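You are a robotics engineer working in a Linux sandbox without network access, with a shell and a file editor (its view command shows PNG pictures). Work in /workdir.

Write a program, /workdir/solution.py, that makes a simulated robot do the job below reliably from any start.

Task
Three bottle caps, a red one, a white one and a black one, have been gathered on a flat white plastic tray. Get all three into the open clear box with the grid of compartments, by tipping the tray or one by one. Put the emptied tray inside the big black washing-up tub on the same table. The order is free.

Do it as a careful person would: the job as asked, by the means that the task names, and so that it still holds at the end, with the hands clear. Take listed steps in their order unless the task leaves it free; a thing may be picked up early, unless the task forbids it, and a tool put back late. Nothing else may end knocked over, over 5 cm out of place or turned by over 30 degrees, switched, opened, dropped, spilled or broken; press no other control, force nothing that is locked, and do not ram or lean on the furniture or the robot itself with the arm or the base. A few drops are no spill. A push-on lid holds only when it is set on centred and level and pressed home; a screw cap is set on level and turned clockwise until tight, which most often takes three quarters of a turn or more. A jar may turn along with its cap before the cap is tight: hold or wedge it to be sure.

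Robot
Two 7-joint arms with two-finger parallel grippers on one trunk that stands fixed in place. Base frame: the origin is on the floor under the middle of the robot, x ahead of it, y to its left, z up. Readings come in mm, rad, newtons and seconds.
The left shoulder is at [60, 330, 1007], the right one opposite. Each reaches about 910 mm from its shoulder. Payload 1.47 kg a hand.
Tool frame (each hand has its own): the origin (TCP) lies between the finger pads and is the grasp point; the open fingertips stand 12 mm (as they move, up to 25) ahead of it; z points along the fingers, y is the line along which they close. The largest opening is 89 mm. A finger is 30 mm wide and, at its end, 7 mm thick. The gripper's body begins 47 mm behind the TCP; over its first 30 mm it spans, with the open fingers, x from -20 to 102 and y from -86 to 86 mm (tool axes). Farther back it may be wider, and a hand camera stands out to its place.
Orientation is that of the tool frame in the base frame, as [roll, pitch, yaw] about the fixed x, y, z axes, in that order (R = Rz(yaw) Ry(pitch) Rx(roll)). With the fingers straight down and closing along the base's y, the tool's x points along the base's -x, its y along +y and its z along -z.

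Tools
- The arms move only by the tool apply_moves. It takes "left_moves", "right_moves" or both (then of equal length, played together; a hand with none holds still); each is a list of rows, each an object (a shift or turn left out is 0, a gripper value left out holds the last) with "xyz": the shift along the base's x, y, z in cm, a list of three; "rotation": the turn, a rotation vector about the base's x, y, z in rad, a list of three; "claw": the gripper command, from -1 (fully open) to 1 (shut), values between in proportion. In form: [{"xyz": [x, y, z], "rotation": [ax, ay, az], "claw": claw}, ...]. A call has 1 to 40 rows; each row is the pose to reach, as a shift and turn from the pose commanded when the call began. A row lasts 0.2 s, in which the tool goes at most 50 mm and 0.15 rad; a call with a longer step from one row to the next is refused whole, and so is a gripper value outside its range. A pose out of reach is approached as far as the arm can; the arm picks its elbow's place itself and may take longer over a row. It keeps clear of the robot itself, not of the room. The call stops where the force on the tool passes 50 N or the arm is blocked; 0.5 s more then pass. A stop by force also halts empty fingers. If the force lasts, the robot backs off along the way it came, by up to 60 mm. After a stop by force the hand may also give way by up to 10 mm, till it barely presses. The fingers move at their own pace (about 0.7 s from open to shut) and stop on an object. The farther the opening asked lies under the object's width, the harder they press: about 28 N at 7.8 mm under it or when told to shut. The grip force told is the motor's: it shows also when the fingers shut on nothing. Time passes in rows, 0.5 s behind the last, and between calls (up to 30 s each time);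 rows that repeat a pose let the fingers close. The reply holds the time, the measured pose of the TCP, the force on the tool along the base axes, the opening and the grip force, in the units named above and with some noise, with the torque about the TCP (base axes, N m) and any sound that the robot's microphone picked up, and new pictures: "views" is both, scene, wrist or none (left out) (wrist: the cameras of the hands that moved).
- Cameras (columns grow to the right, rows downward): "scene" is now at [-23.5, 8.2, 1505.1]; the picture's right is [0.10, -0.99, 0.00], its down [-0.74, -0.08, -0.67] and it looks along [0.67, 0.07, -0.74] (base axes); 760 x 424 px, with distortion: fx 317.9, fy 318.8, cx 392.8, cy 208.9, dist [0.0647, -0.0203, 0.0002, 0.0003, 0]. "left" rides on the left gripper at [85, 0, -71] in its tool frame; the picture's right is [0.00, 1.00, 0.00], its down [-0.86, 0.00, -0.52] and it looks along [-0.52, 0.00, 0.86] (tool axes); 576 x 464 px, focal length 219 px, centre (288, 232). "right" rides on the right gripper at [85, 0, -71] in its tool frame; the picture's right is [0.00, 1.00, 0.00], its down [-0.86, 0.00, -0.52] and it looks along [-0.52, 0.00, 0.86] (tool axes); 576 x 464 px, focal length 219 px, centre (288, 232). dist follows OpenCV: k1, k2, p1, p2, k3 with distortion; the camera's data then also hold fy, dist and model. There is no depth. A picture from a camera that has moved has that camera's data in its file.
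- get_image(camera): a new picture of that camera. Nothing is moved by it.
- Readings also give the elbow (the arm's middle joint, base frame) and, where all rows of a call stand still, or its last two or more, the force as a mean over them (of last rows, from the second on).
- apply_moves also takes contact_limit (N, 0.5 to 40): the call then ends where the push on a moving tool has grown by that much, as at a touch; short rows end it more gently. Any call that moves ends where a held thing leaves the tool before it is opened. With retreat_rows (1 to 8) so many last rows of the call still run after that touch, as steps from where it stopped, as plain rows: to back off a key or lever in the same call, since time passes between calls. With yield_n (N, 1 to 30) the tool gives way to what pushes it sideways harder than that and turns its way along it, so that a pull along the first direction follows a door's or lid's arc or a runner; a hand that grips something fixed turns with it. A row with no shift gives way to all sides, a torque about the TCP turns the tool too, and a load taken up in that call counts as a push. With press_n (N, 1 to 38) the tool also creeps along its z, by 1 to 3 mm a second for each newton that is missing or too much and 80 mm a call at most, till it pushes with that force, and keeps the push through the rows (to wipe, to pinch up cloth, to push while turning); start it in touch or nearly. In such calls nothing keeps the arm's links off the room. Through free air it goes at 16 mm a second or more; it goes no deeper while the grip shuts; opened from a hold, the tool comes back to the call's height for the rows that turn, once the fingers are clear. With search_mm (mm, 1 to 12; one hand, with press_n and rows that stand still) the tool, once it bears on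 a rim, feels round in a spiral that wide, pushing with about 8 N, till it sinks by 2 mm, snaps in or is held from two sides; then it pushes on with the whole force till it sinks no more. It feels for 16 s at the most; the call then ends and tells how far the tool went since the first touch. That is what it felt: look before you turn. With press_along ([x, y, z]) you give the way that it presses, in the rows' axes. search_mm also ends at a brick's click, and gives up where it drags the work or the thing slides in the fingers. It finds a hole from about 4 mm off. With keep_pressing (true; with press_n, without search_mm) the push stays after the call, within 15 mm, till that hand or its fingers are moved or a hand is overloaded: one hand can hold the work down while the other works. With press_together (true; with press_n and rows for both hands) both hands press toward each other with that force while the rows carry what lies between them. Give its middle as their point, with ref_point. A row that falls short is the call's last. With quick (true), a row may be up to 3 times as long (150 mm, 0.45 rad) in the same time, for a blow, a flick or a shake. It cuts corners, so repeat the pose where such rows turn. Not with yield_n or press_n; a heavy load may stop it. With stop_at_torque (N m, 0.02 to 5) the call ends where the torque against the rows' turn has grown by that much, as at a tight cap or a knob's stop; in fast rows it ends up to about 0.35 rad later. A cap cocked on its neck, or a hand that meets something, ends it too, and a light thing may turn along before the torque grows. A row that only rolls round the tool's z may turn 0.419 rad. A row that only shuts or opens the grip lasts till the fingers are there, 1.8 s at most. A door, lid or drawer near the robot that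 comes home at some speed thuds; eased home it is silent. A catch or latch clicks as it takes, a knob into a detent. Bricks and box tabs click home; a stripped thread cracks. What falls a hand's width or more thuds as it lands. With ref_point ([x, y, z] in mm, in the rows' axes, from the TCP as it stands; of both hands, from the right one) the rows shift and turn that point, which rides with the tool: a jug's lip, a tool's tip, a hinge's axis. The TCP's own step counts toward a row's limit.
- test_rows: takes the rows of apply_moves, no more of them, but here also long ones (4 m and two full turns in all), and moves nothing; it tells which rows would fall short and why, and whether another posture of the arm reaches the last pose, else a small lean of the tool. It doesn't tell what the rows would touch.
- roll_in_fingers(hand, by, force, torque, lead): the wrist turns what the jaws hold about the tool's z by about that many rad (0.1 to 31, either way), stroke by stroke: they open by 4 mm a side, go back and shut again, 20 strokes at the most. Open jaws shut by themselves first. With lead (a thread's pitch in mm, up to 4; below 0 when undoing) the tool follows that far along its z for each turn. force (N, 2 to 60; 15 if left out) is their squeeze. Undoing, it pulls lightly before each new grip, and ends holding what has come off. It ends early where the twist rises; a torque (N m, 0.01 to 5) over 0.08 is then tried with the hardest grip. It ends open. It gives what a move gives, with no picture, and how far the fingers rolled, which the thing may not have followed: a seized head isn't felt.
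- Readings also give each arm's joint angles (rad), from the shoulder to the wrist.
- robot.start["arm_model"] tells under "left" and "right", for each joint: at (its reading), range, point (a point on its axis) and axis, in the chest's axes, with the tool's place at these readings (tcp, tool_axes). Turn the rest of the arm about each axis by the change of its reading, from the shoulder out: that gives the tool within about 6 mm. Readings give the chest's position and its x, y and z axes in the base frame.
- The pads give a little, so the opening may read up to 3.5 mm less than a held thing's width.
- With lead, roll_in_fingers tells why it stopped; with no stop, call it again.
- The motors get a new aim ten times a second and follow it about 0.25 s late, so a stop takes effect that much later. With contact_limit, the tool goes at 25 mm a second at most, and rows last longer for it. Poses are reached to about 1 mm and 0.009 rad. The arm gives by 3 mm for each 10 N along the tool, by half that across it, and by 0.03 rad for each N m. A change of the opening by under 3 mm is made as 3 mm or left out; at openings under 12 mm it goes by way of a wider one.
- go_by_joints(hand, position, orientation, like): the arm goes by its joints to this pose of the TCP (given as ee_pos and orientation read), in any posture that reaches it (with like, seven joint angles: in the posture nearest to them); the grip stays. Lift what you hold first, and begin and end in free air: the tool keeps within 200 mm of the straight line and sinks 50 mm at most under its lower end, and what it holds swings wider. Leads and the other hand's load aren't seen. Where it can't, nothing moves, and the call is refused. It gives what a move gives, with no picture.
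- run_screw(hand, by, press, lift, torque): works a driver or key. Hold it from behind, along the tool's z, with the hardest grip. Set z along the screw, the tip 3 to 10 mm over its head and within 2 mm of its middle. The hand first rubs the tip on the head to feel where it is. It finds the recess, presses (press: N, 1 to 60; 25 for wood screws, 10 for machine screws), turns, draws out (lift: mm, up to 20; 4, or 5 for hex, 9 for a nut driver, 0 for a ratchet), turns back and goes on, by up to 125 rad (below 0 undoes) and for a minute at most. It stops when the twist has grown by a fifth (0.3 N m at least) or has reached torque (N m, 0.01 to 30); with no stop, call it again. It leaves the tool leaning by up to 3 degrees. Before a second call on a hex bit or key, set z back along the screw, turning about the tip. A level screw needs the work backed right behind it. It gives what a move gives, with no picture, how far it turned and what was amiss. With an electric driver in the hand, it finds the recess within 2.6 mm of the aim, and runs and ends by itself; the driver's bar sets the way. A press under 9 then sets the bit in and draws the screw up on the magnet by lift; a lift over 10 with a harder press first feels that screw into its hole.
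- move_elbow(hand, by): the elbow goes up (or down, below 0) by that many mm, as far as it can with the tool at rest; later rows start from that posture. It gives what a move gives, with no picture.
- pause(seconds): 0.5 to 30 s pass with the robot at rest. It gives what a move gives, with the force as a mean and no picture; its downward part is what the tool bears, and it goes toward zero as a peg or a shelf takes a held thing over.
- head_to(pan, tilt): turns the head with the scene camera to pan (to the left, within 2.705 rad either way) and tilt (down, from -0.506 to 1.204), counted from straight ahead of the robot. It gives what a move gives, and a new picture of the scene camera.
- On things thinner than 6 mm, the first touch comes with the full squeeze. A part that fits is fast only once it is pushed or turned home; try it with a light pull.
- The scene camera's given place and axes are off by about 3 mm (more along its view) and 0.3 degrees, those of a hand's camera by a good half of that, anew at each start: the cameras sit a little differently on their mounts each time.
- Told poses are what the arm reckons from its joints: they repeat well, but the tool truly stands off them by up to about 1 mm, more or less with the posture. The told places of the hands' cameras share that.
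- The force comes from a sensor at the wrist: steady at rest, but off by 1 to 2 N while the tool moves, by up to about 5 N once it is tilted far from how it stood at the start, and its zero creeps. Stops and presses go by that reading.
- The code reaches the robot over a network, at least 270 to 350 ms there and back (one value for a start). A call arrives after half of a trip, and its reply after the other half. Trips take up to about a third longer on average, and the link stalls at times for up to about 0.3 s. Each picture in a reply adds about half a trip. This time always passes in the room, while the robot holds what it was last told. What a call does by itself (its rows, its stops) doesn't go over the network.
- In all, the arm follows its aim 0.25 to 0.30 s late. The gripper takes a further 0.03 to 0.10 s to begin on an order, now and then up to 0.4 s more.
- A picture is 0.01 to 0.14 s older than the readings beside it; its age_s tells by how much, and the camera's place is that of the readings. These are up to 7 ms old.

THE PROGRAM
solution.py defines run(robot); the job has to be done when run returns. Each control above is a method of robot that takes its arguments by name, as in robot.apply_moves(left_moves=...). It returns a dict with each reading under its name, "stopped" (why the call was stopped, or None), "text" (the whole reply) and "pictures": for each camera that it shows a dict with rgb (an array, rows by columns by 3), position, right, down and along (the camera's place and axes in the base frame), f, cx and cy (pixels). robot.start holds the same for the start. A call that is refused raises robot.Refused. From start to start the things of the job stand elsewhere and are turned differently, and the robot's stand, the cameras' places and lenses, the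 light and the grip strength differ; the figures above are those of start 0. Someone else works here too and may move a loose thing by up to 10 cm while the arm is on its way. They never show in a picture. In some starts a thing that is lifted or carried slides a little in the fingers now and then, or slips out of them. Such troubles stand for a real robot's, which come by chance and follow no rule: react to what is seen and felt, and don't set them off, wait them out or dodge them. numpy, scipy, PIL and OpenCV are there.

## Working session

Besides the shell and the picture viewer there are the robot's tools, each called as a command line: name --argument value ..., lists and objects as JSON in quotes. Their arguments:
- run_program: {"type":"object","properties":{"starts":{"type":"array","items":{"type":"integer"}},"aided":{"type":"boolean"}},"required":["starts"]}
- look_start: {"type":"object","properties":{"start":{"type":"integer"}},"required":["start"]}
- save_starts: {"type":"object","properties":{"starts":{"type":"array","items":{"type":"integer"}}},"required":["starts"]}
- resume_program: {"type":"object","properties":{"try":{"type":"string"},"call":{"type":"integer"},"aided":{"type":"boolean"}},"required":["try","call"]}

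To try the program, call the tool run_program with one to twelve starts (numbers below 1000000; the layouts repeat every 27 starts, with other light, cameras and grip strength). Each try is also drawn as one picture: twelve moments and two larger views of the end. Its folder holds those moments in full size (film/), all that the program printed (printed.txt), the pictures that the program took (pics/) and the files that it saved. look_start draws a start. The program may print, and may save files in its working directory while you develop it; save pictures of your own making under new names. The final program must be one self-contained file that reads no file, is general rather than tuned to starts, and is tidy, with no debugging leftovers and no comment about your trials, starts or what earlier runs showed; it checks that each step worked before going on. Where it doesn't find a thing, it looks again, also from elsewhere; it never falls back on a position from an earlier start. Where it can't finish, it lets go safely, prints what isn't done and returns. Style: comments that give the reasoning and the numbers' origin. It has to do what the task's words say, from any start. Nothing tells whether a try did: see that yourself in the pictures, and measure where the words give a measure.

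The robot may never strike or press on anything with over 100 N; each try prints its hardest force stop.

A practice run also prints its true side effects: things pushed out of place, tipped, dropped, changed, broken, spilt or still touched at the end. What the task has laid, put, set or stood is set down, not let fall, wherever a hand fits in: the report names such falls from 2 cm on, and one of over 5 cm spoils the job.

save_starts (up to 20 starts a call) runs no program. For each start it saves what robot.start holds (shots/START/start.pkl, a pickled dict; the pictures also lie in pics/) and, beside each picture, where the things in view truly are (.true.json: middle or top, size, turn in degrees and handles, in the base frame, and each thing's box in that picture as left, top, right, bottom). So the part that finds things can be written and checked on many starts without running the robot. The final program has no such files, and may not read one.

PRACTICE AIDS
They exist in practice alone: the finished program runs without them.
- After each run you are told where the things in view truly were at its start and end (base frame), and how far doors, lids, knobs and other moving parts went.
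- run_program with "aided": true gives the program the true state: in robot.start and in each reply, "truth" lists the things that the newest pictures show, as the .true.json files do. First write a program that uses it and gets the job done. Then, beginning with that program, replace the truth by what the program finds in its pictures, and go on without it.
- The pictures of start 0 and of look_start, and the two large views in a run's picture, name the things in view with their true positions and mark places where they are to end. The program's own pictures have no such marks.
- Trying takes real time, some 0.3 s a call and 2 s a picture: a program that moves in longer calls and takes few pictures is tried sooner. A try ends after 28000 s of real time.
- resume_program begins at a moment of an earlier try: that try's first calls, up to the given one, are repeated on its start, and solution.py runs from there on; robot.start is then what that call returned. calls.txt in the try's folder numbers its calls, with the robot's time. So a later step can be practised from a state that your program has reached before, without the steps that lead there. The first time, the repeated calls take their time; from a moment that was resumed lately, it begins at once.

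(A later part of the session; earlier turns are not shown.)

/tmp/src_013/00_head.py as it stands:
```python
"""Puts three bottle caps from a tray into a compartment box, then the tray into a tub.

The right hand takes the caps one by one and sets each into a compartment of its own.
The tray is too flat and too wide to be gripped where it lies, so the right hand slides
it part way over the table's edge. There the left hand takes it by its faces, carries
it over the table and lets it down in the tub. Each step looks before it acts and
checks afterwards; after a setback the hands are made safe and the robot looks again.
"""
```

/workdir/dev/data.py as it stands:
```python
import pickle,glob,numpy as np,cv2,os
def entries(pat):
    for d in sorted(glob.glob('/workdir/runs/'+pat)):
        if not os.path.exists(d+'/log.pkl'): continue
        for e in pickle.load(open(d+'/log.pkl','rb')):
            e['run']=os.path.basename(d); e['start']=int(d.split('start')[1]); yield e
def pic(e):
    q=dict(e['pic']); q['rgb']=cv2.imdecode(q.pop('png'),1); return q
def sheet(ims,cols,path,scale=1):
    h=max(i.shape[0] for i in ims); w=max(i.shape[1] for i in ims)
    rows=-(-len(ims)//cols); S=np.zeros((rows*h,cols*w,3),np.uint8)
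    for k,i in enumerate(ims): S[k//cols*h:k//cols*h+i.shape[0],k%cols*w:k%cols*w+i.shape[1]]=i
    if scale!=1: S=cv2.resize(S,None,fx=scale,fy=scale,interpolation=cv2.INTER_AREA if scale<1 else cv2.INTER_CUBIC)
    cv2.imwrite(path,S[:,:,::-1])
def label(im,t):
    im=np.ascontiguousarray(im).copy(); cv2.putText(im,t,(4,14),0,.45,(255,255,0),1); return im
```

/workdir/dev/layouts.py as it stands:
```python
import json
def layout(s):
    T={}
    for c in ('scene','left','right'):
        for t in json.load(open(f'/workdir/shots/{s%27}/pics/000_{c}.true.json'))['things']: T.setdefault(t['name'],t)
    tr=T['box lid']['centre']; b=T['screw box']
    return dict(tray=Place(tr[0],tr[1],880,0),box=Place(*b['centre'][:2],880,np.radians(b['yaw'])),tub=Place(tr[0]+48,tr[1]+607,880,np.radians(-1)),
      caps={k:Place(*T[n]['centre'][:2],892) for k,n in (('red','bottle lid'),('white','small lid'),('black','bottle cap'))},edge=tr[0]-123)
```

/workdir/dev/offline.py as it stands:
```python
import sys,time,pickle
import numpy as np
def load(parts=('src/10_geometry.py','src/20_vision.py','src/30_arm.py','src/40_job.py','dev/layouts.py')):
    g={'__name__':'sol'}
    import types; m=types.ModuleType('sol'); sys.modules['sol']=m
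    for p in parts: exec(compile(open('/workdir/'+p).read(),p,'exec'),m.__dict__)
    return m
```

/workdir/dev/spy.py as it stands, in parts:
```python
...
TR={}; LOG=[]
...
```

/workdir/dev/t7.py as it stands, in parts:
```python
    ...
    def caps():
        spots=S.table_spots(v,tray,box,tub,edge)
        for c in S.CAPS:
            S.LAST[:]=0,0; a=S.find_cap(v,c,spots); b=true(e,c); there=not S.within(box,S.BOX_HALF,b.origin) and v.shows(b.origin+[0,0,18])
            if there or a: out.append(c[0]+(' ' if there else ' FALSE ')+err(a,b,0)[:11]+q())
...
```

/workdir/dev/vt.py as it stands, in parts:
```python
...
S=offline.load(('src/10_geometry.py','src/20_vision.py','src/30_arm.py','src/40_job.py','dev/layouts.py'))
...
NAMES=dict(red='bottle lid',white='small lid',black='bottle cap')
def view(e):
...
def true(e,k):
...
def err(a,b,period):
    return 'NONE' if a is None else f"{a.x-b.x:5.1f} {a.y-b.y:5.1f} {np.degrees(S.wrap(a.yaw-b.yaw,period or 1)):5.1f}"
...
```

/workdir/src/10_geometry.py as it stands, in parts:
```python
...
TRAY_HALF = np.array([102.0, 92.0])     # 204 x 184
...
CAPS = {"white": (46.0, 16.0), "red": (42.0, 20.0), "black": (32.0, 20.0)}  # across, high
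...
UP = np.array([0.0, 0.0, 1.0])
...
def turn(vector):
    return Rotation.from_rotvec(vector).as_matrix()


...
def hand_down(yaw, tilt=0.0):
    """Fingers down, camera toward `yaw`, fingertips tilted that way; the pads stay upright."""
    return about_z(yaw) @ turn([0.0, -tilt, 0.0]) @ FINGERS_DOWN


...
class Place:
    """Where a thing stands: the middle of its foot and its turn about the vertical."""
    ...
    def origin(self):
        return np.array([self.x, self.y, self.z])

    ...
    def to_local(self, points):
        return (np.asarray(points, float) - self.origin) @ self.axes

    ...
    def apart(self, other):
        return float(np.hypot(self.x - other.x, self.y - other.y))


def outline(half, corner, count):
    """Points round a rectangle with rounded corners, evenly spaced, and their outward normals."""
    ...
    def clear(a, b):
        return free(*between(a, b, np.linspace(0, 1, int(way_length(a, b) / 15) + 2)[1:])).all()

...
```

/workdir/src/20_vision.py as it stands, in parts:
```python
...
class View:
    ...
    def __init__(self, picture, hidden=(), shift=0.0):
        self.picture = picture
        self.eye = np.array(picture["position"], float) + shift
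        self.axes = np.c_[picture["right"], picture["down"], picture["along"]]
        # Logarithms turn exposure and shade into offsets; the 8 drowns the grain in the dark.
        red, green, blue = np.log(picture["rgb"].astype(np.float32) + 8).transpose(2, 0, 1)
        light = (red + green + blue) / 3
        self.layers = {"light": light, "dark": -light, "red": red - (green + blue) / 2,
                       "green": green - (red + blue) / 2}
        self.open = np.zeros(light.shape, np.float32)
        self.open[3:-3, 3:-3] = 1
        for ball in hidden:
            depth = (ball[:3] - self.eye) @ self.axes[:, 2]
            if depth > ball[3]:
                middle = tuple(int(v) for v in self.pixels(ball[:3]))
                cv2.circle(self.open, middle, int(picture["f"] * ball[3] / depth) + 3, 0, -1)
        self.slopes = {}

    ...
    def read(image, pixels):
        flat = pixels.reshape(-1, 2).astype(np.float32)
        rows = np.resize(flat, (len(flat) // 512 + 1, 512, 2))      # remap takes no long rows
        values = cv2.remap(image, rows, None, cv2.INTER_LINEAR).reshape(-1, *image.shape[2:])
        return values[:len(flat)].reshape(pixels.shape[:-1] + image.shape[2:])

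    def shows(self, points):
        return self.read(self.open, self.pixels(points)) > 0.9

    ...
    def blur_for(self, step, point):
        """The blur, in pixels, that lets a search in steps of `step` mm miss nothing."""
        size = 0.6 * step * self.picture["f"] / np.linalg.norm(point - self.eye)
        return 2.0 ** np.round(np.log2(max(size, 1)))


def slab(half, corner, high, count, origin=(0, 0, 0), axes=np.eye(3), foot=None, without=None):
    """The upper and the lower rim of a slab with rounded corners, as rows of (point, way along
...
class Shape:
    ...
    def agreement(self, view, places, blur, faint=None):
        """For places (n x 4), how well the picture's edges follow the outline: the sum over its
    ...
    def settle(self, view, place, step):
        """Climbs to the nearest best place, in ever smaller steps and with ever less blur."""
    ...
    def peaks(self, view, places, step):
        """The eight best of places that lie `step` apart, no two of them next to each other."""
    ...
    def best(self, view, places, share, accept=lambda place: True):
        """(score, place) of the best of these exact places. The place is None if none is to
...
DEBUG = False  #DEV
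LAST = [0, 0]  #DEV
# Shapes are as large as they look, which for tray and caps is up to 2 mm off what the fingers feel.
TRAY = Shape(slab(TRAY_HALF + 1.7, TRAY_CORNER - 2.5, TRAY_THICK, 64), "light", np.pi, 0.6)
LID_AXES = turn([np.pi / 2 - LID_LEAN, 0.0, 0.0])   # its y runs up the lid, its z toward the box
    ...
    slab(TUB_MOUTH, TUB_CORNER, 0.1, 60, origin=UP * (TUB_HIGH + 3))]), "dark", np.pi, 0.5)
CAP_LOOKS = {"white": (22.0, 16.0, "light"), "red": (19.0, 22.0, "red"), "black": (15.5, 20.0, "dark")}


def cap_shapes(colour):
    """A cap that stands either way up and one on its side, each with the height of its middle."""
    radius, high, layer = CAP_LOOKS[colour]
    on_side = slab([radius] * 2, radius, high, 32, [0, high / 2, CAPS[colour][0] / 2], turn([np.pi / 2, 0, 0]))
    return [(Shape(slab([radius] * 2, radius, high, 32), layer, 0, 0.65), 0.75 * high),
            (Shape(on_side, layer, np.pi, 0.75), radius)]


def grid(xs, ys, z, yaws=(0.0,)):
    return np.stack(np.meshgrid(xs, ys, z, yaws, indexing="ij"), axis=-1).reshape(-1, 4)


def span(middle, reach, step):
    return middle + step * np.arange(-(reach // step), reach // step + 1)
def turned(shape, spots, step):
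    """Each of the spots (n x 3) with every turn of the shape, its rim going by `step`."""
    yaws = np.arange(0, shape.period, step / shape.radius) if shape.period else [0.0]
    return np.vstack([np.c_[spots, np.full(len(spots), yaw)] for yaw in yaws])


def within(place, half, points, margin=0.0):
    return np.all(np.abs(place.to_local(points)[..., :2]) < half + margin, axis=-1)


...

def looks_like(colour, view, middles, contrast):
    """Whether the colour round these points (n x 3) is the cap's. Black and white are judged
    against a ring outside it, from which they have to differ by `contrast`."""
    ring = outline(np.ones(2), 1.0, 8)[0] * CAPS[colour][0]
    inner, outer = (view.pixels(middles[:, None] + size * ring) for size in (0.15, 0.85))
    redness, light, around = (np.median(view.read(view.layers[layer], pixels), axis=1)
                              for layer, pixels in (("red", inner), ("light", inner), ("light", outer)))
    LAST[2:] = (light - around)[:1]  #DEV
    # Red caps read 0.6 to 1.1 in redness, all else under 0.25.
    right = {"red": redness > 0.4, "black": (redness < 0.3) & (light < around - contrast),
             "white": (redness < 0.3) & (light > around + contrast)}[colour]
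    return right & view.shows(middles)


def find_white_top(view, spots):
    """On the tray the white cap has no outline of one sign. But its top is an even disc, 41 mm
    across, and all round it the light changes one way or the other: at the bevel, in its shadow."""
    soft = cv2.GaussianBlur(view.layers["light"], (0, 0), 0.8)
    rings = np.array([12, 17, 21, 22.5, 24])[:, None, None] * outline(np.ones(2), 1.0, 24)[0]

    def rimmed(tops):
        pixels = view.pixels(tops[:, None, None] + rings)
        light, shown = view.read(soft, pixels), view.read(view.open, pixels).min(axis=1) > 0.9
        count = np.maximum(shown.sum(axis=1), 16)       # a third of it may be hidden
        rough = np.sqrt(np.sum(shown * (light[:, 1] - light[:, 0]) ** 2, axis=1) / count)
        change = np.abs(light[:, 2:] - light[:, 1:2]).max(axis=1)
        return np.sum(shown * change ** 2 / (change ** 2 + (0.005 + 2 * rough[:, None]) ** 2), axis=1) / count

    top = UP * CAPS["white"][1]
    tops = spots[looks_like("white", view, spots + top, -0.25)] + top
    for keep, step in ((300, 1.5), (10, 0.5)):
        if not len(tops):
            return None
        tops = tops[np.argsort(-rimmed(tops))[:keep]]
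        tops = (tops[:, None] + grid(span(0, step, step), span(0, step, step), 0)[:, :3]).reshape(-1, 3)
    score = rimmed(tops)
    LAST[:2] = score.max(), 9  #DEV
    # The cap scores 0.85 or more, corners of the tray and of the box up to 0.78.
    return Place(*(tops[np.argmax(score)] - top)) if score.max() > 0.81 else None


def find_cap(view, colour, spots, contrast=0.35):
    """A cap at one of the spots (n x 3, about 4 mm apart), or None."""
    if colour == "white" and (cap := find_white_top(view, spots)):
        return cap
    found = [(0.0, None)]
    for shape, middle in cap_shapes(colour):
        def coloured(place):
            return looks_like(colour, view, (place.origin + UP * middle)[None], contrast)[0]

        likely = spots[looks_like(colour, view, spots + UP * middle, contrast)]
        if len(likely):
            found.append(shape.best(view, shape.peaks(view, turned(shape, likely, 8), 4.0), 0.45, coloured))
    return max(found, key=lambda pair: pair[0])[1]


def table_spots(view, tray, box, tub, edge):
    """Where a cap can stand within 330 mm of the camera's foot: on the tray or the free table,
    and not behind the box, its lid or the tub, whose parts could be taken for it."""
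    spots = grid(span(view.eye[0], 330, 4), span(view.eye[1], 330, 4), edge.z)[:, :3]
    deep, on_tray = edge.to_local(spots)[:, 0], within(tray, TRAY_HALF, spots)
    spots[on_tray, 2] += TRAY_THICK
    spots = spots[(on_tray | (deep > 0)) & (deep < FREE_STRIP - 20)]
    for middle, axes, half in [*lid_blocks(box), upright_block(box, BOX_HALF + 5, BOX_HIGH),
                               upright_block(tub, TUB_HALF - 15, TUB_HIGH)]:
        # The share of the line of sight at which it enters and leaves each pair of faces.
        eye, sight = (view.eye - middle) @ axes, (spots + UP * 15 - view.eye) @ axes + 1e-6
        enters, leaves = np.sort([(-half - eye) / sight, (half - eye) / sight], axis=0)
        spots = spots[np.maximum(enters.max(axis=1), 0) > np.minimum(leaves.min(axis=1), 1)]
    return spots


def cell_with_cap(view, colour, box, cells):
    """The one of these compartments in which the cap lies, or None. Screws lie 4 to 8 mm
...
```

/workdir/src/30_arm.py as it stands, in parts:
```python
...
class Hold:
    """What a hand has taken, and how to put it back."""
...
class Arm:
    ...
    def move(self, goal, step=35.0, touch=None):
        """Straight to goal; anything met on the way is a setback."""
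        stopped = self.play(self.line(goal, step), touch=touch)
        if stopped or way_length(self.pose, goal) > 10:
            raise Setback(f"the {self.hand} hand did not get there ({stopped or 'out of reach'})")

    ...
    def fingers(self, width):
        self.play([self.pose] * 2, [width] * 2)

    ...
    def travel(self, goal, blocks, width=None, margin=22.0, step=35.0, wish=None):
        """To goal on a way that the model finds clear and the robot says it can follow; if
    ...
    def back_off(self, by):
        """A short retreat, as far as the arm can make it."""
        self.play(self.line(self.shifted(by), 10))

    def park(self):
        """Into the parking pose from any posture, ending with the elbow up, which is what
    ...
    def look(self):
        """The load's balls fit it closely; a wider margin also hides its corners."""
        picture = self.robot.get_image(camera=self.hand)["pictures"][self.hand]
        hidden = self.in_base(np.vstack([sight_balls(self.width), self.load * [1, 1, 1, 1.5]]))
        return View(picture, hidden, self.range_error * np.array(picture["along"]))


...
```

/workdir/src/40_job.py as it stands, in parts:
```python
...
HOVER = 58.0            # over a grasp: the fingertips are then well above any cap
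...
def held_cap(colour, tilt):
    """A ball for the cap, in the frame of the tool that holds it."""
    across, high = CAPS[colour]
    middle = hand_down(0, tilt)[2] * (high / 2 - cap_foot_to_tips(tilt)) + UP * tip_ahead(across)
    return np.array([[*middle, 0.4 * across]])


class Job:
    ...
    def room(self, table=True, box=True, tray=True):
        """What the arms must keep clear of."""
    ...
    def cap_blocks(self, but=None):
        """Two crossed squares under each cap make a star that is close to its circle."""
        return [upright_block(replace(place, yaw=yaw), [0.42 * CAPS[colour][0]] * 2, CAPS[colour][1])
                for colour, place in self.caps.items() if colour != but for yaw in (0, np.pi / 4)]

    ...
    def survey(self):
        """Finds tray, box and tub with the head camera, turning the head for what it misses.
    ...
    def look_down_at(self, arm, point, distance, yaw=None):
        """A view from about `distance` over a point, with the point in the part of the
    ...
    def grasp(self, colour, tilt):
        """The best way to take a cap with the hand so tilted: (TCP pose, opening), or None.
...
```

View /tmp/o.png

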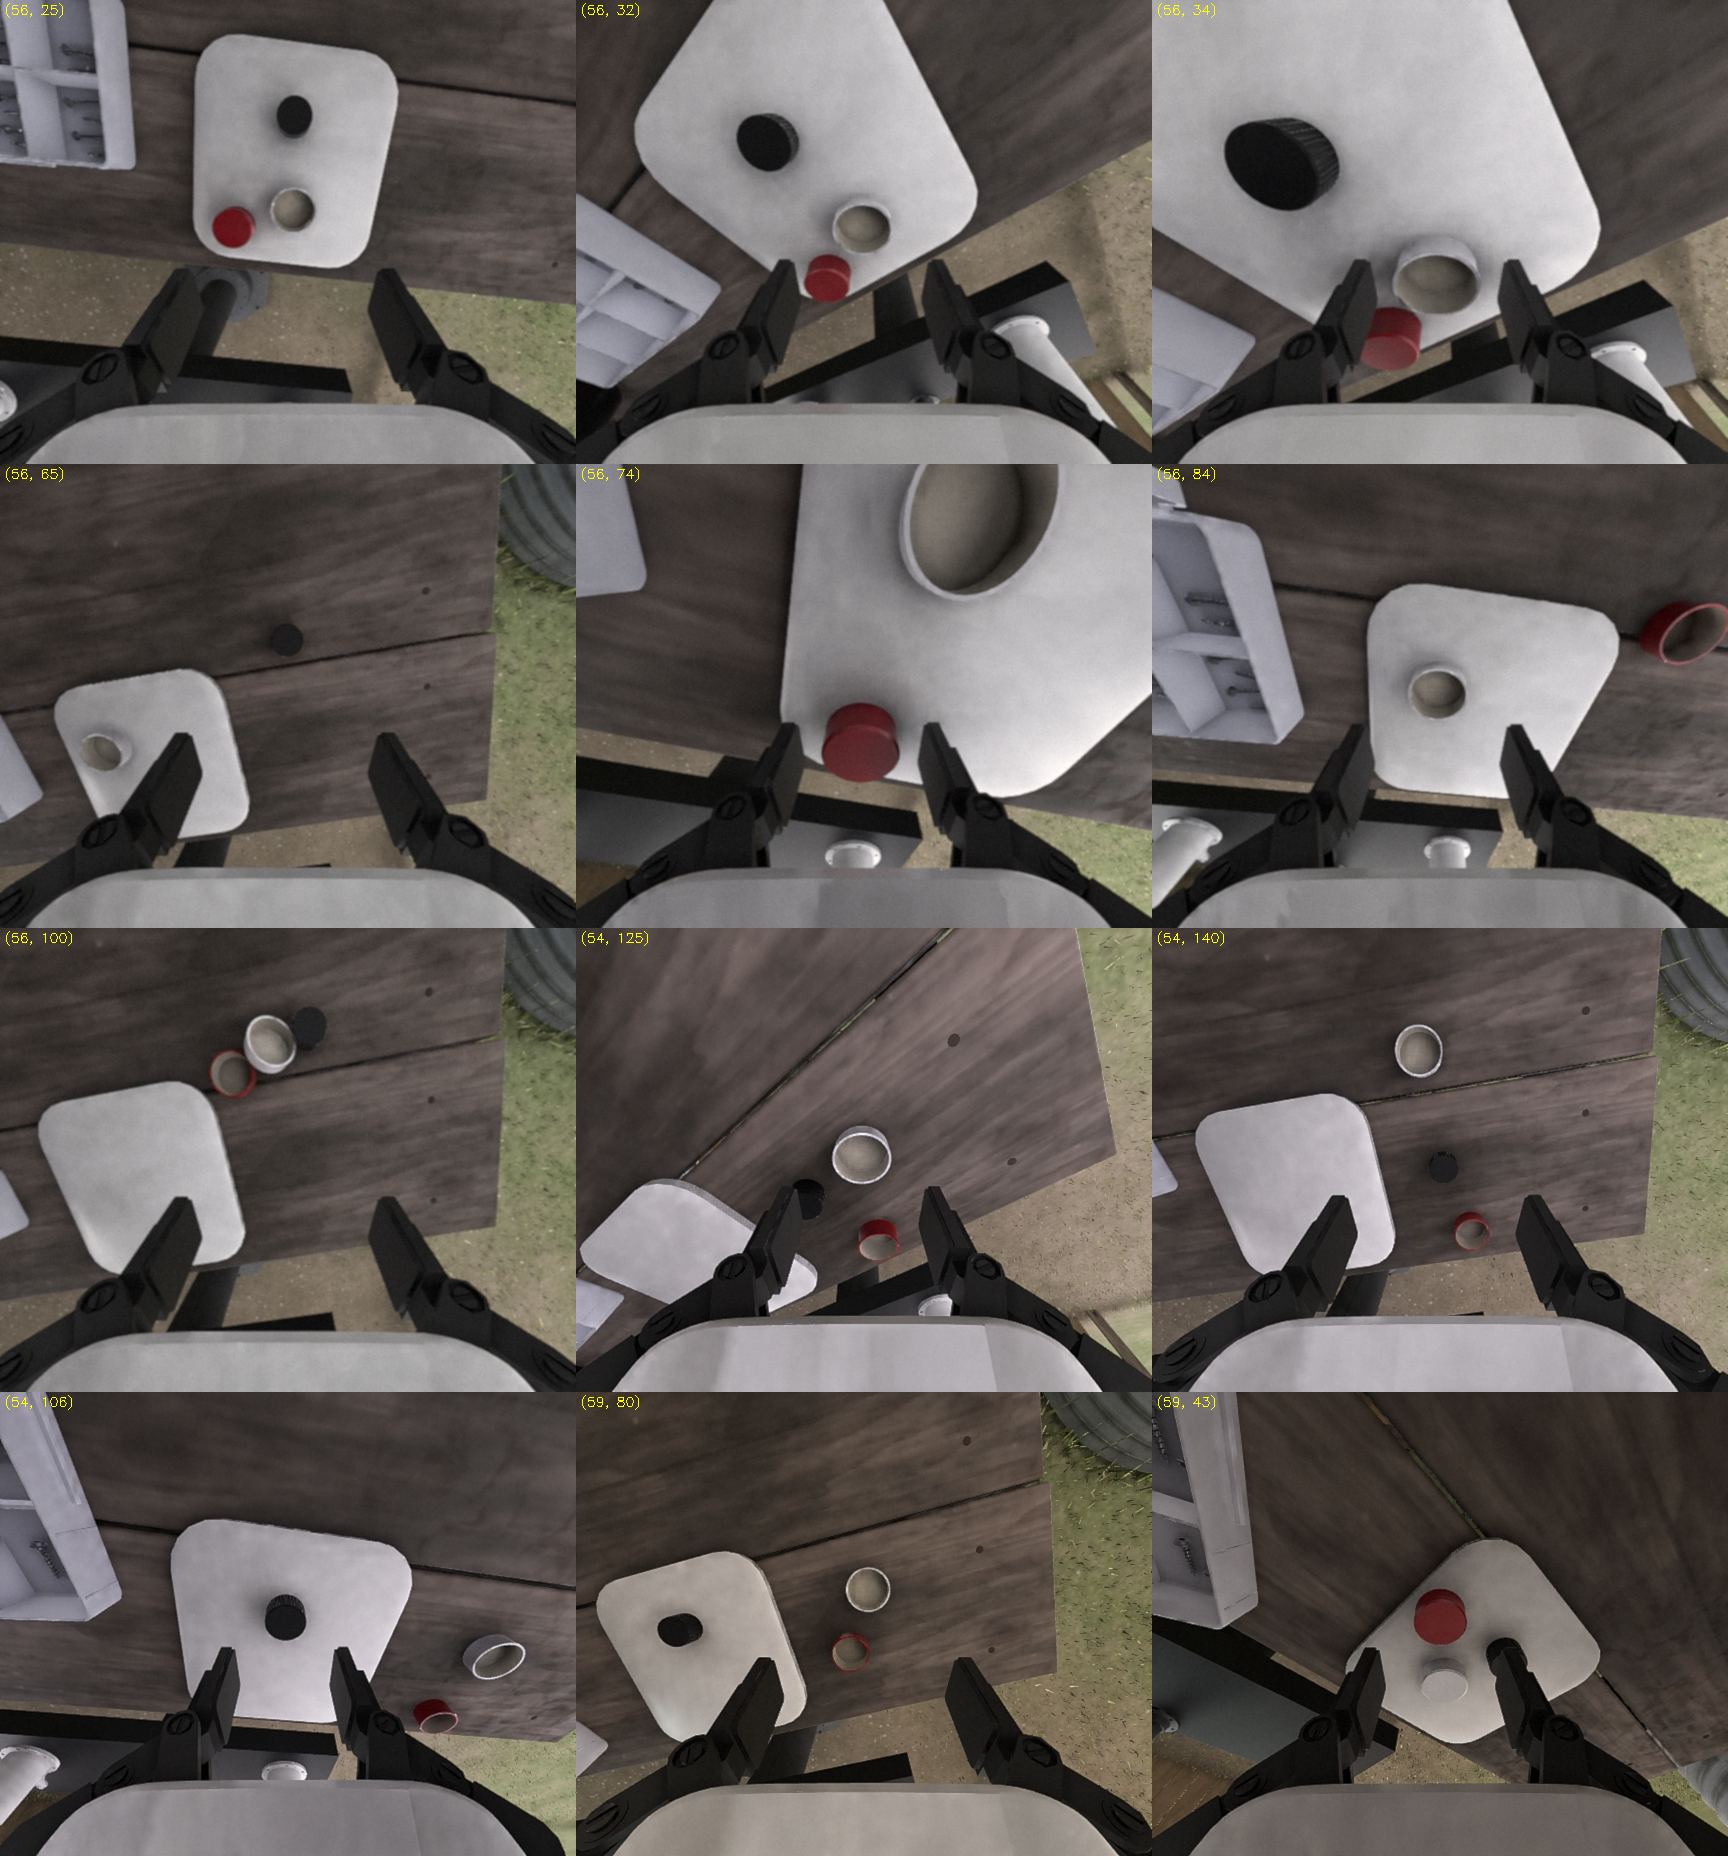

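```bash
cd /workdir; cat > dev/collect_caps.py <<'E'


# ---- development only: tumbles the black cap and photographs it
def run(robot):
    job=Job(robot); arm=job.right
    job.left.park(); arm.park(); job.survey()
    N=dict(red='bottle lid',white='small lid',black='bottle cap')
    rng=np.random.default_rng(int(robot.start['right_ee_pos'][0]*10))
    def truth():
        job.caps={c:Place(*TR[n]['centre'][:2],880 if TR[n]['foot_top_z'][0]<886 and not within(job.tray,TRAY_HALF,np.array(TR[n]['centre'])) else 892) for c,n in N.items()}
    def odd_look(p):
        job.look_down_at(arm,np.r_[p[:2],880],240)
    for c,where in (('black','tray'),('black','table'),('black','tray'),('black','table'),('red','tray'),('white','table')):
        try:
            truth(); tilt=0.
            g=job.grasp(c,tilt)
            if not g: continue
            (p,R),w=g
            arm.travel((p+UP*HOVER,R),job.room()+job.cap_blocks(),w); arm.look()
            arm.move((p,R),step=8); arm.look(); arm.fingers(0)
            del job.caps[c]; arm.hold=Hold(held_cap(c,0),(p,R),w,UP*HOVER); arm.move((p+UP*HOVER,R))
            if where=='tray': t=job.tray.origin+[20,0,12]
            else: t=job.tray.origin+[rng.uniform(40,120),rng.uniform(-180,-150),0]
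            R=hand_down(rng.uniform(-.3,.3),np.radians(rng.choice([70,80])))
            arm.travel((t+UP*75,R),job.room()+job.cap_blocks(),margin=10); arm.fingers(70); arm.hold=None
            arm.back_off(UP*60); robot.pause(seconds=2); odd_look(t); truth(); print(c,where,TR[N[c]]['centre'],TR[N[c]]['tilt'])
            odd_look(job.caps[c].origin+[40,-60,0])
        except Setback as e: print(e); arm.fingers(70); arm.hold=None; arm.back_off(UP*60); odd_look(job.tray.origin)
E
cat src/00_head.py src/10_geometry.py src/20_vision.py src/30_arm.py src/40_job.py dev/collect_caps.py dev/spy.py > solution.py; python3 -m py_compile solution.py
```

```text
(no output)
```

run_program --starts '[81,57]' --aided true

```text
start 81: the program ran to its end; ended at 175 s after 110 calls; force stops 0; side effects: none; picture: runs/015_start81/film.png
truly, at the start (base frame, mm): bottle lid middle [547.0, -302.0, 902.0], turned 88.0 degrees; screw box middle [740.0, -40.0, 899.0], turned 6.0 degrees; small lid middle [659.0, -204.0, 900.0], turned 162.0 degrees; bottle cap middle [650.0, -270.0, 902.0], turned -90.0 degrees; box lid middle [610.0, -270.0, 886.0], turned -90.0 degrees; screw box latch middle [731.0, 51.0, 1085.0], turned to 62.0 degrees (shut 0.0, open 100.0); screw box lid middle [731.0, 50.0, 991.0], turned to 96.0 degrees (shut 0.0, open 100.0)
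truly, at the end (base frame, mm): bottle lid middle [525.0, -269.0, 902.0], turned 94.0 degrees; screw box middle [740.0, -40.0, 899.0], turned 6.0 degrees; small lid middle [617.0, -437.0, 888.0], turned 43.0 degrees; bottle cap middle [581.0, -250.0, 902.0], turned 89.0 degrees; box lid middle [610.0, -270.0, 886.0], turned -90.0 degrees; right stove knob middle [929.0, -567.0, 911.0], turned to 0.0 degrees (shut 0.0, open 160.0); left stove knob middle [929.0, -307.0, 911.0], turned to 0.0 degrees (shut 0.0, open 160.0); igniter button middle [933.0, -212.0, 911.0], slid to -0.0 (shut 0.0, open 5.0)
truly, parts that move: screw box latch turns from 0 (shut) to 100 (open) degrees: 62 at the start, 62 to 62 on the way, 62 at the end; screw box lid turns from 0 (shut) to 100 (open) degrees: 96 at the start, 96 to 96 on the way, 96 at the end; left stove knob turns from 0 (shut) to 160 (open) degrees: 0 at the start, 0 to 0 on the way, 0 at the end; igniter button slides from 0 (shut) to 5 (open) mm: -0 at the start, -0 to -0 on the way, -0 at the end; right stove knob turns from 0 (shut) to 160 (open) degrees: 0 at the start, 0 to 0 on the way, 0 at the end
the right hand did not get there (stopped in row 4 (right hand): the held thing left the tool; the commanded pose is now the measured one)
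the right hand did not get there (stopped in row 3 (right hand): the held thing left the tool; the commanded pose is now the measured one)
black tray [605.0, -262.0, 902.0] 0
no clear way for the right hand
no clear way for the right hand
white table [617.0, -437.0, 888.0] 180
cpu 15

start 57: the program ran to its end; ended at 184 s after 109 calls; force stops 0; side effects: none; picture: runs/015_start57/film.png
truly, at the start (base frame, mm): bottle lid middle [583.0, -207.0, 902.0], turned 57.0 degrees; screw box middle [699.0, 6.0, 899.0], turned -90.0 degrees; small lid middle [559.0, -304.0, 900.0], turned -43.0 degrees; bottle cap middle [650.0, -270.0, 902.0], turned -90.0 degrees; box lid middle [610.0, -270.0, 886.0], turned -90.0 degrees; screw box latch middle [791.0, 7.0, 1085.0], turned to 62.0 degrees (shut 0.0, open 100.0)
truly, at the end (base frame, mm): 
truly, parts that move: screw box latch turns from 0 (shut) to 100 (open) degrees: 62 at the start, 62 to 62 on the way, 62 at the end; screw box lid turns from 0 (shut) to 100 (open) degrees: 96 at the start, 96 to 96 on the way, 96 at the end; left stove knob turns from 0 (shut) to 160 (open) degrees: 0 at the start, 0 to 0 on the way, 0 at the end; igniter button slides from 0 (shut) to 5 (open) mm: -0 at the start, -0 to -0 on the way, -0 at the end; right stove knob turns from 0 (shut) to 160 (open) degrees: 0 at the start, 0 to 0 on the way, 0 at the end
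black tray [599.0, -261.0, 902.0] 180
no clear way for the right hand
no clear way for the right hand
no clear way for the right hand
no clear way for the right hand
white table [686.0, -442.0, 948.0] 70
cpu 16
```

```bash
cd /workdir; cat > /tmp/a5.py <<'E'
import sys; sys.path.insert(0,'/workdir/dev')
from vt import *
E=[e for e in entries('015_*57') if e['cam']=='right']
E2=[e for e in entries('015_*81') if e['cam']=='right']
sheet([label(pic(e)['rgb'],f"{e['start']} {e['n']}") for e in E[3:12]+E2[3:6]],4,'/tmp/o.png',.75)
E
python3 /tmp/a5.py
```

```text
(no output)
```

View /tmp/o.png

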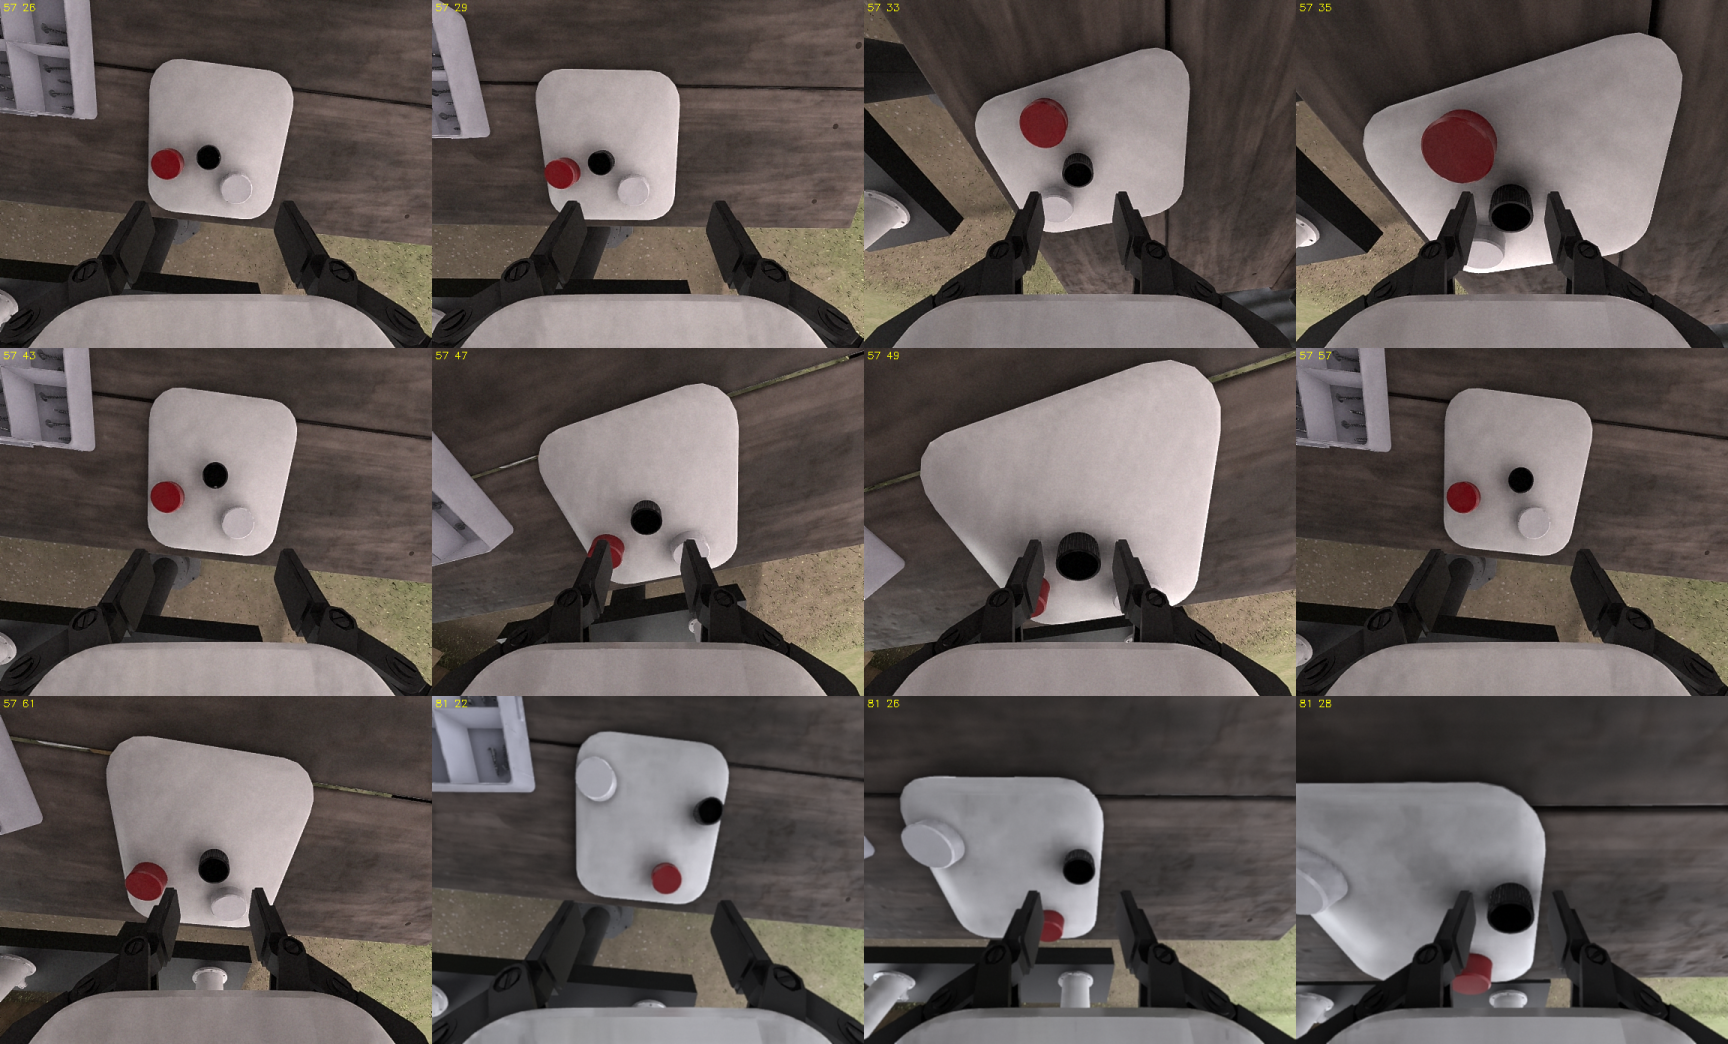

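```bash
cd /workdir; python3 - <<'E'
p='src/20_vision.py'; s=open(p).read()
a=s.index("CAP_LOOKS = "); b=s.index("def grid(")
s=s[:a]+'''CAP_LOOKS = {"white": (22.0, 16.0, "light"), "red": (19.0, 22.0, "red"), "black": (15.5, 20.0, "dark")}


def cap_shapes(colour):
    """(shape, height of its middle, tone) for a cap that stands either way up and for one on
    its side. Upside down on a light ground, the white one shows best by its mouth."""
    radius, high, layer = CAP_LOOKS[colour]
    on_side = slab([radius] * 2, radius, high, 32, [0, high / 2, CAPS[colour][0] / 2], turn([np.pi / 2, 0, 0]))
    shapes = [(Shape(slab([radius] * 2, radius, high, 32), layer, 0, 0.65), 0.75 * high, colour),
              (Shape(on_side, layer, np.pi, 0.75), radius, colour)]
    if colour == "white":
        shapes.append((Shape(slab([20.0] * 2, 20.0, 0.1, 32, UP * high), "dark", 0, 0.75), high, "liner"))
    return shapes


'''+s[b:]
a=s.index("def looks_like("); b=s.index("def find_white_top(")
s=s[:a]+'''def has_tone(tone, view, middles, across):
    """Whether the picture has a cap's tone round these points (n x 3). Upside down, the red and
    the white cap show a beige liner, so their colour is sought along spokes, out to the rim."""
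    spokes = np.array([0.15, 0.3, 0.38, 0.44, 0.5, 0.85])[:, None, None] * outline(np.ones(2), 1.0, 8)[0]
    pixels = view.pixels(middles[:, None, None] + across * spokes)
    redness, light = (view.read(view.layers[layer], pixels) for layer in ("red", "light"))
    reddest, lightest = (np.median(values[:, :-1].max(axis=1), axis=1) for values in (redness, light))
    inside, around = np.median(light[:, 0], axis=1), np.median(light[:, -1], axis=1)
    LAST[2:] = reddest[0], (inside - around)[0], (lightest - around)[0], inside[0] - view.white  #DEV
    # Red caps read 0.5 to 1.1 in redness, all else under 0.3. Against the picture's white,
    # the black cap reads under -1.1; liners and screws are lighter.
    black = inside < view.white - 1.05
    tests = {"black": black & (inside < around - 0.2), "liner": ~black & (inside < around - 0.12),
             "white": lightest > around + 0.35, "tray": inside > around - 0.25}
    return view.shows(middles) & (reddest > 0.4 if tone == "red" else (reddest < 0.35) & tests[tone])


'''+s[b:]
s=s.replace('''    top = UP * CAPS["white"][1]
    tops = spots[looks_like("white", view, spots + top, -0.25)] + top
''','''    across, top = CAPS["white"][0], UP * CAPS["white"][1]
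    tops = spots[has_tone("tray", view, spots + top, across)] + top
''')
a=s.index("def find_cap("); b=s.index("def table_spots(")
s=s[:a]+'''def find_cap(view, colour, spots):
    """A cap at one of the spots (n x 3, about 4 mm apart), or None."""
    if colour == "white" and (cap := find_white_top(view, spots)):
        return cap
    found, across = [(0.0, None)], CAPS[colour][0]
    for shape, middle, tone in cap_shapes(colour):
        def toned(place):
            return has_tone(tone, view, (place.origin + UP * middle)[None], across)[0]

        likely = spots[has_tone(tone, view, spots + UP * middle, across)]
        if len(likely):
            found.append(shape.best(view, shape.peaks(view, turned(shape, likely, 8), 4.0), 0.45, toned))
            if found[-1][1]: INFO.append((found[-1][0], tone[0] + ("s" if shape.period else ""), LAST[0], toned(found[-1][1]), *LAST[2:]))  #DEV
    return max(found, key=lambda pair: pair[0])[1]


'''+s[b:]
s=s.replace("LAST = [0, 0]  #DEV\n","LAST = [0, 0]  #DEV\nINFO = []  #DEV\n")
s=s.replace('''        self.open = np.zeros(light.shape, np.float32)
''','''        self.white = np.percentile(light, 93)       # the hand's white body fills a tenth of its picture
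        self.open = np.zeros(light.shape, np.float32)
''')
open(p,'w').write(s)
E
cat > /tmp/a4.py <<'E'
# cap detectors against truth; prints only troubles, then statistics
import sys; sys.path.insert(0,'/workdir/dev')
from vt import *
import collections
from multiprocessing import Pool
def info():
    if not S.INFO: return ('top',S.LAST[0],0,0,0,0)
    i=max(S.INFO); return (i[1],i[2],*i[4:])
def one(e):
    v=view(e); res=[]
    tray,box,tub,edge=(true(e,k) for k in('tray','box','tub','edge'))
    cells=e['why'][0]=='put_cap'
    if cells and e['rd']['right_grasp_force']>5: return res
    spots=S.table_spots(v,tray,box,tub,edge)
    for c in S.CAPS:
        if NAMES[c] not in e['truth']: continue
        b=true(e,c); T=e['truth'][NAMES[c]]; inbox=S.within(box,S.BOX_HALF,b.origin); vis=NAMES[c] in e['fresh'] and v.shows(b.origin+[0,0,12])
        S.INFO.clear()
        if cells:
            k=int(np.argmin(np.abs(S.CELLS-box.to_local(b.origin)[:2]).max(1))) if inbox else None
            a=S.cell_with_cap(v,c,box,list(range(6)))
            kind='ok' if a==k and k is not None else 'false' if a is not None else 'miss' if inbox and vis else None
            res.append((c,'cell',kind,info(),e['start'],e['n'],e['run'],''))
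        else:
            a=S.find_cap(v,c,spots)
            kind='ok' if a and not inbox and a.apart(b)<8 else ('false' if vis or inbox else 'false?') if a else 'miss' if vis and not inbox else None
            res.append((c,('tray' if b.z>886 else 'table')+str(int(round(T.get('tilt',0)/90)*90)),kind,info(),e['start'],e['n'],e['run'],err(a,b,0)[:12] if a else ''))
    return res
E=[e for pat in sys.argv[1:] for e in entries(pat) if e['cam']=='right' and e['truth'] and e['why'][0] in('look_down_at','take_cap','put_cap','_run')]
R=[r for rs in Pool(2).map(one,E) for r in rs if r[2]]
pickle.dump(R,open('/tmp/R.pkl','wb'))
G=collections.defaultdict(list)
for r in R: G[r[0],r[1],r[2],r[3][0] if r[2]!='miss' else ''].append(r)
for k in sorted(G):
    a=np.array([r[3][1:] for r in G[k]],float)
    print(*k,len(a),'' if k[2]=='miss' else ' '.join(f"[{lo:.2f} {hi:.2f}]" for lo,hi in zip(a.min(0),a.max(0))), [(r[4],r[5]) for r in G[k]][:8] if k[2]!='ok' else '')
E
time python3 /tmp/a4.py '011_*' '012_*' '014_*' '015_*'
```

```text
black cell false b 1 [0.72 0.72] [-0.09 -0.09] [-0.38 -0.38] [-0.21 -0.21] [-1.05 -1.05] [(7, 50)]
black cell ok b 4 [0.96 0.98] [-0.04 0.04] [-2.03 -0.97] [-0.72 -0.23] [-3.18 -1.72] 
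black cell ok bs 4 [0.84 0.92] [0.00 0.14] [-1.56 -0.63] [-1.24 -0.15] [-2.19 -1.36] 
black table0 false? b 2 [0.92 0.95] [0.08 0.10] [-0.63 -0.58] [-0.54 -0.39] [-1.52 -1.50] [(56, 121), (56, 124)]
black table0 ok b 8 [0.79 0.96] [0.04 0.09] [-0.92 -0.34] [-0.69 -0.24] [-1.85 -1.44] 
black tray0 false bs 1 [0.87 0.87] [0.02 0.02] [-1.80 -1.80] [-1.47 -1.47] [-2.06 -2.06] [(54, 80)]
black tray0 false? b 3 [0.82 0.87] [0.15 0.17] [-0.63 -0.27] [-0.57 -0.22] [-1.68 -1.19] [(59, 102), (59, 105), (59, 122)]
black tray0 ok b 72 [0.96 1.00] [-0.08 0.15] [-1.86 -0.78] [-1.52 -0.59] [-2.04 -1.15] 
black tray0 ok bs 1 [0.76 0.76] [0.03 0.03] [-1.65 -1.65] [-0.47 -0.47] [-1.88 -1.88] 
black tray180 ok b 11 [0.97 1.00] [0.01 0.17] [-2.79 -2.37] [-1.30 -0.60] [-2.98 -2.53] 
red cell ok r 13 [0.96 0.99] [0.79 1.18] [-0.95 -0.47] [-0.84 -0.41] [-1.38 -0.69] 
red cell ok rs 1 [0.85 0.85] [0.59 0.59] [-0.62 -0.62] [-0.44 -0.44] [-0.77 -0.77] 
red table180 false rs 2 [0.86 0.87] [0.51 0.52] [0.12 0.18] [0.15 0.24] [-0.74 -0.71] [(54, 102), (54, 140)]
red table180 miss  4  [(54, 77), (54, 80), (56, 100), (56, 103)]
red table180 ok r 4 [0.67 0.78] [0.44 0.59] [-0.00 0.16] [0.12 0.23] [-0.78 -0.73] 
red tray0 ok r 66 [0.92 0.99] [0.71 1.57] [-1.25 0.24] [-0.77 0.36] [-1.40 -0.79] 
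red tray90 false? r 3 [0.67 0.70] [0.52 0.62] [-0.00 0.32] [0.34 0.37] [-1.05 -0.77] [(59, 83), (59, 102), (59, 125)]
white cell miss  2  [(1, 59), (4, 81)]
white cell ok top 20 [0.87 1.00] [0.00 0.00] [0.00 0.00] [0.00 0.00] [0.00 0.00] 
white table0 false ws 3 [0.75 0.76] [-0.03 0.22] [0.85 1.01] [0.88 1.01] [0.00 0.10] [(22, 39), (7, 34), (7, 55)]
white table0 ok top 4 [0.98 1.00] [0.00 0.00] [0.00 0.00] [0.00 0.00] [0.00 0.00] 
white table180 false? w 2 [0.90 0.91] [0.09 0.10] [0.53 0.59] [0.68 0.74] [-0.37 -0.31] [(56, 121), (56, 124)]
white table180 miss  2  [(56, 100), (56, 103)]
white table180 ok top 4 [0.85 0.90] [0.00 0.00] [0.00 0.00] [0.00 0.00] [0.00 0.00] 
white table180 ok w 4 [0.98 0.99] [0.10 0.11] [0.44 0.71] [0.55 0.80] [-0.40 -0.34] 
white table90 miss  2  [(54, 26), (54, 29)]
white tray0 false? top 4 [0.82 0.88] [0.00 0.00] [0.00 0.00] [0.00 0.00] [0.00 0.00] [(59, 83), (59, 102), (59, 105), (59, 125)]
white tray0 false? w 2 [0.97 0.97] [0.17 0.17] [0.41 0.48] [0.60 0.63] [-0.45 -0.38] [(59, 80), (59, 122)]
white tray0 ok top 48 [0.82 1.00] [0.00 0.00] [0.00 0.00] [0.00 0.00] [0.00 0.00] 
white tray180 ok l 5 [0.81 0.89] [0.10 0.11] [-0.59 -0.42] [-0.16 -0.00] [-0.63 -0.49] 
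white tray180 ok top 1 [0.83 0.83] [0.00 0.00] [0.00 0.00] [0.00 0.00] [0.00 0.00] 
white tray90 false? w 2 [0.98 0.98] [0.15 0.17] [0.53 0.59] [0.71 0.80] [-0.41 -0.34] [(57, 106), (57, 109)]
real	1m13.516s
user	2m5.335s
sys	0m18.665s
```

```bash
cd /workdir; cat > /tmp/a6.py <<'E'
import sys; sys.path.insert(0,'/workdir/dev')
from vt import *
print({e['why'][0] for e in entries('014_*')})
E=[e for e in entries('014_*') if e['cam']=='right' and 'bottle lid' in e['fresh'] and e['truth']['bottle lid'].get('tilt',0)>170]
for e in E:
    v=view(e); b=true(e,'red')
    if not v.shows(b.origin+[0,0,12]): continue
    out=[]
    for r,f in ((19,19),(20,19),(21,19),(21,21),(22,20),(23,21)):
        sh=S.Shape(S.slab([r]*2,r,20,32,foot=np.array([f,f])),'red',0,.65)
        best=max(((lambda p:(sh.agreement(v,p[None],v.blur_for(2.5,p[:3])),p))(sh.settle(v,np.r_[b.origin+[dx,dy,0],0],2.)) for dx in(-2,3) for dy in(-2,3)),key=lambda a:a[0][0][0])
        out.append(f"{best[0][0][0]/max(best[0][1][0],1):.2f}")
    print(e['start'],e['n'],out,best[1][:2]-b.origin[:2],v.blur_for(2.5,b.origin))
E
python3 /tmp/a6.py
```

```text
{'survey', '_run_module_as_main', 'look_down_at'}
54 77 ['0.41', '0.78', '0.90', '0.88', '0.87', '0.62'] [2. 2.] 1.0
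54 80 ['0.34', '0.76', '0.92', '0.93', '0.92', '0.80'] [2.5 1. ] 1.0
54 84 ['0.71', '0.74', '0.73', '0.70', '0.70', '0.65'] [2.  2.5] 1.0
54 99 ['0.69', '0.82', '0.91', '0.91', '0.91', '0.73'] [2.5 2.5] 1.0
54 102 ['0.67', '0.80', '0.90', '0.90', '0.90', '0.74'] [3. 3.] 1.0
54 106 ['0.79', '0.79', '0.77', '0.72', '0.69', '0.59'] [0.  3.5] 1.0
54 118 ['0.57', '0.78', '0.90', '0.90', '0.90', '0.68'] [2.  2.5] 1.0
54 121 ['0.62', '0.86', '0.92', '0.92', '0.92', '0.77'] [2.5 2.5] 1.0
54 125 ['0.69', '0.86', '0.90', '0.82', '0.82', '0.56'] [2. 2.] 1.0
54 127 ['0.59', '0.57', '0.62', '0.57', '0.60', '0.60'] [3.  2.5] 2.0
54 140 ['0.73', '0.87', '0.91', '0.89', '0.88', '0.66'] [2.  2.5] 1.0
54 143 ['0.58', '0.72', '0.79', '0.74', '0.76', '0.64'] [2.  3.5] 1.0
56 84 ['0.51', '0.67', '0.80', '0.80', '0.80', '0.63'] [ 0.  -3.5] 1.0
56 100 ['0.21', '0.21', '0.75', '0.86', '0.89', '0.85'] [0.5 1.5] 1.0
56 103 ['0.25', '0.37', '0.58', '0.65', '0.64', '0.63'] [0.5 2. ] 1.0
56 107 ['0.32', '0.40', '0.47', '0.50', '0.53', '0.53'] [ 1.5 -0.5] 2.0
56 109 ['0.32', '0.36', '0.43', '0.43', '0.46', '0.48'] [ 1.5 -0.5] 2.0
```

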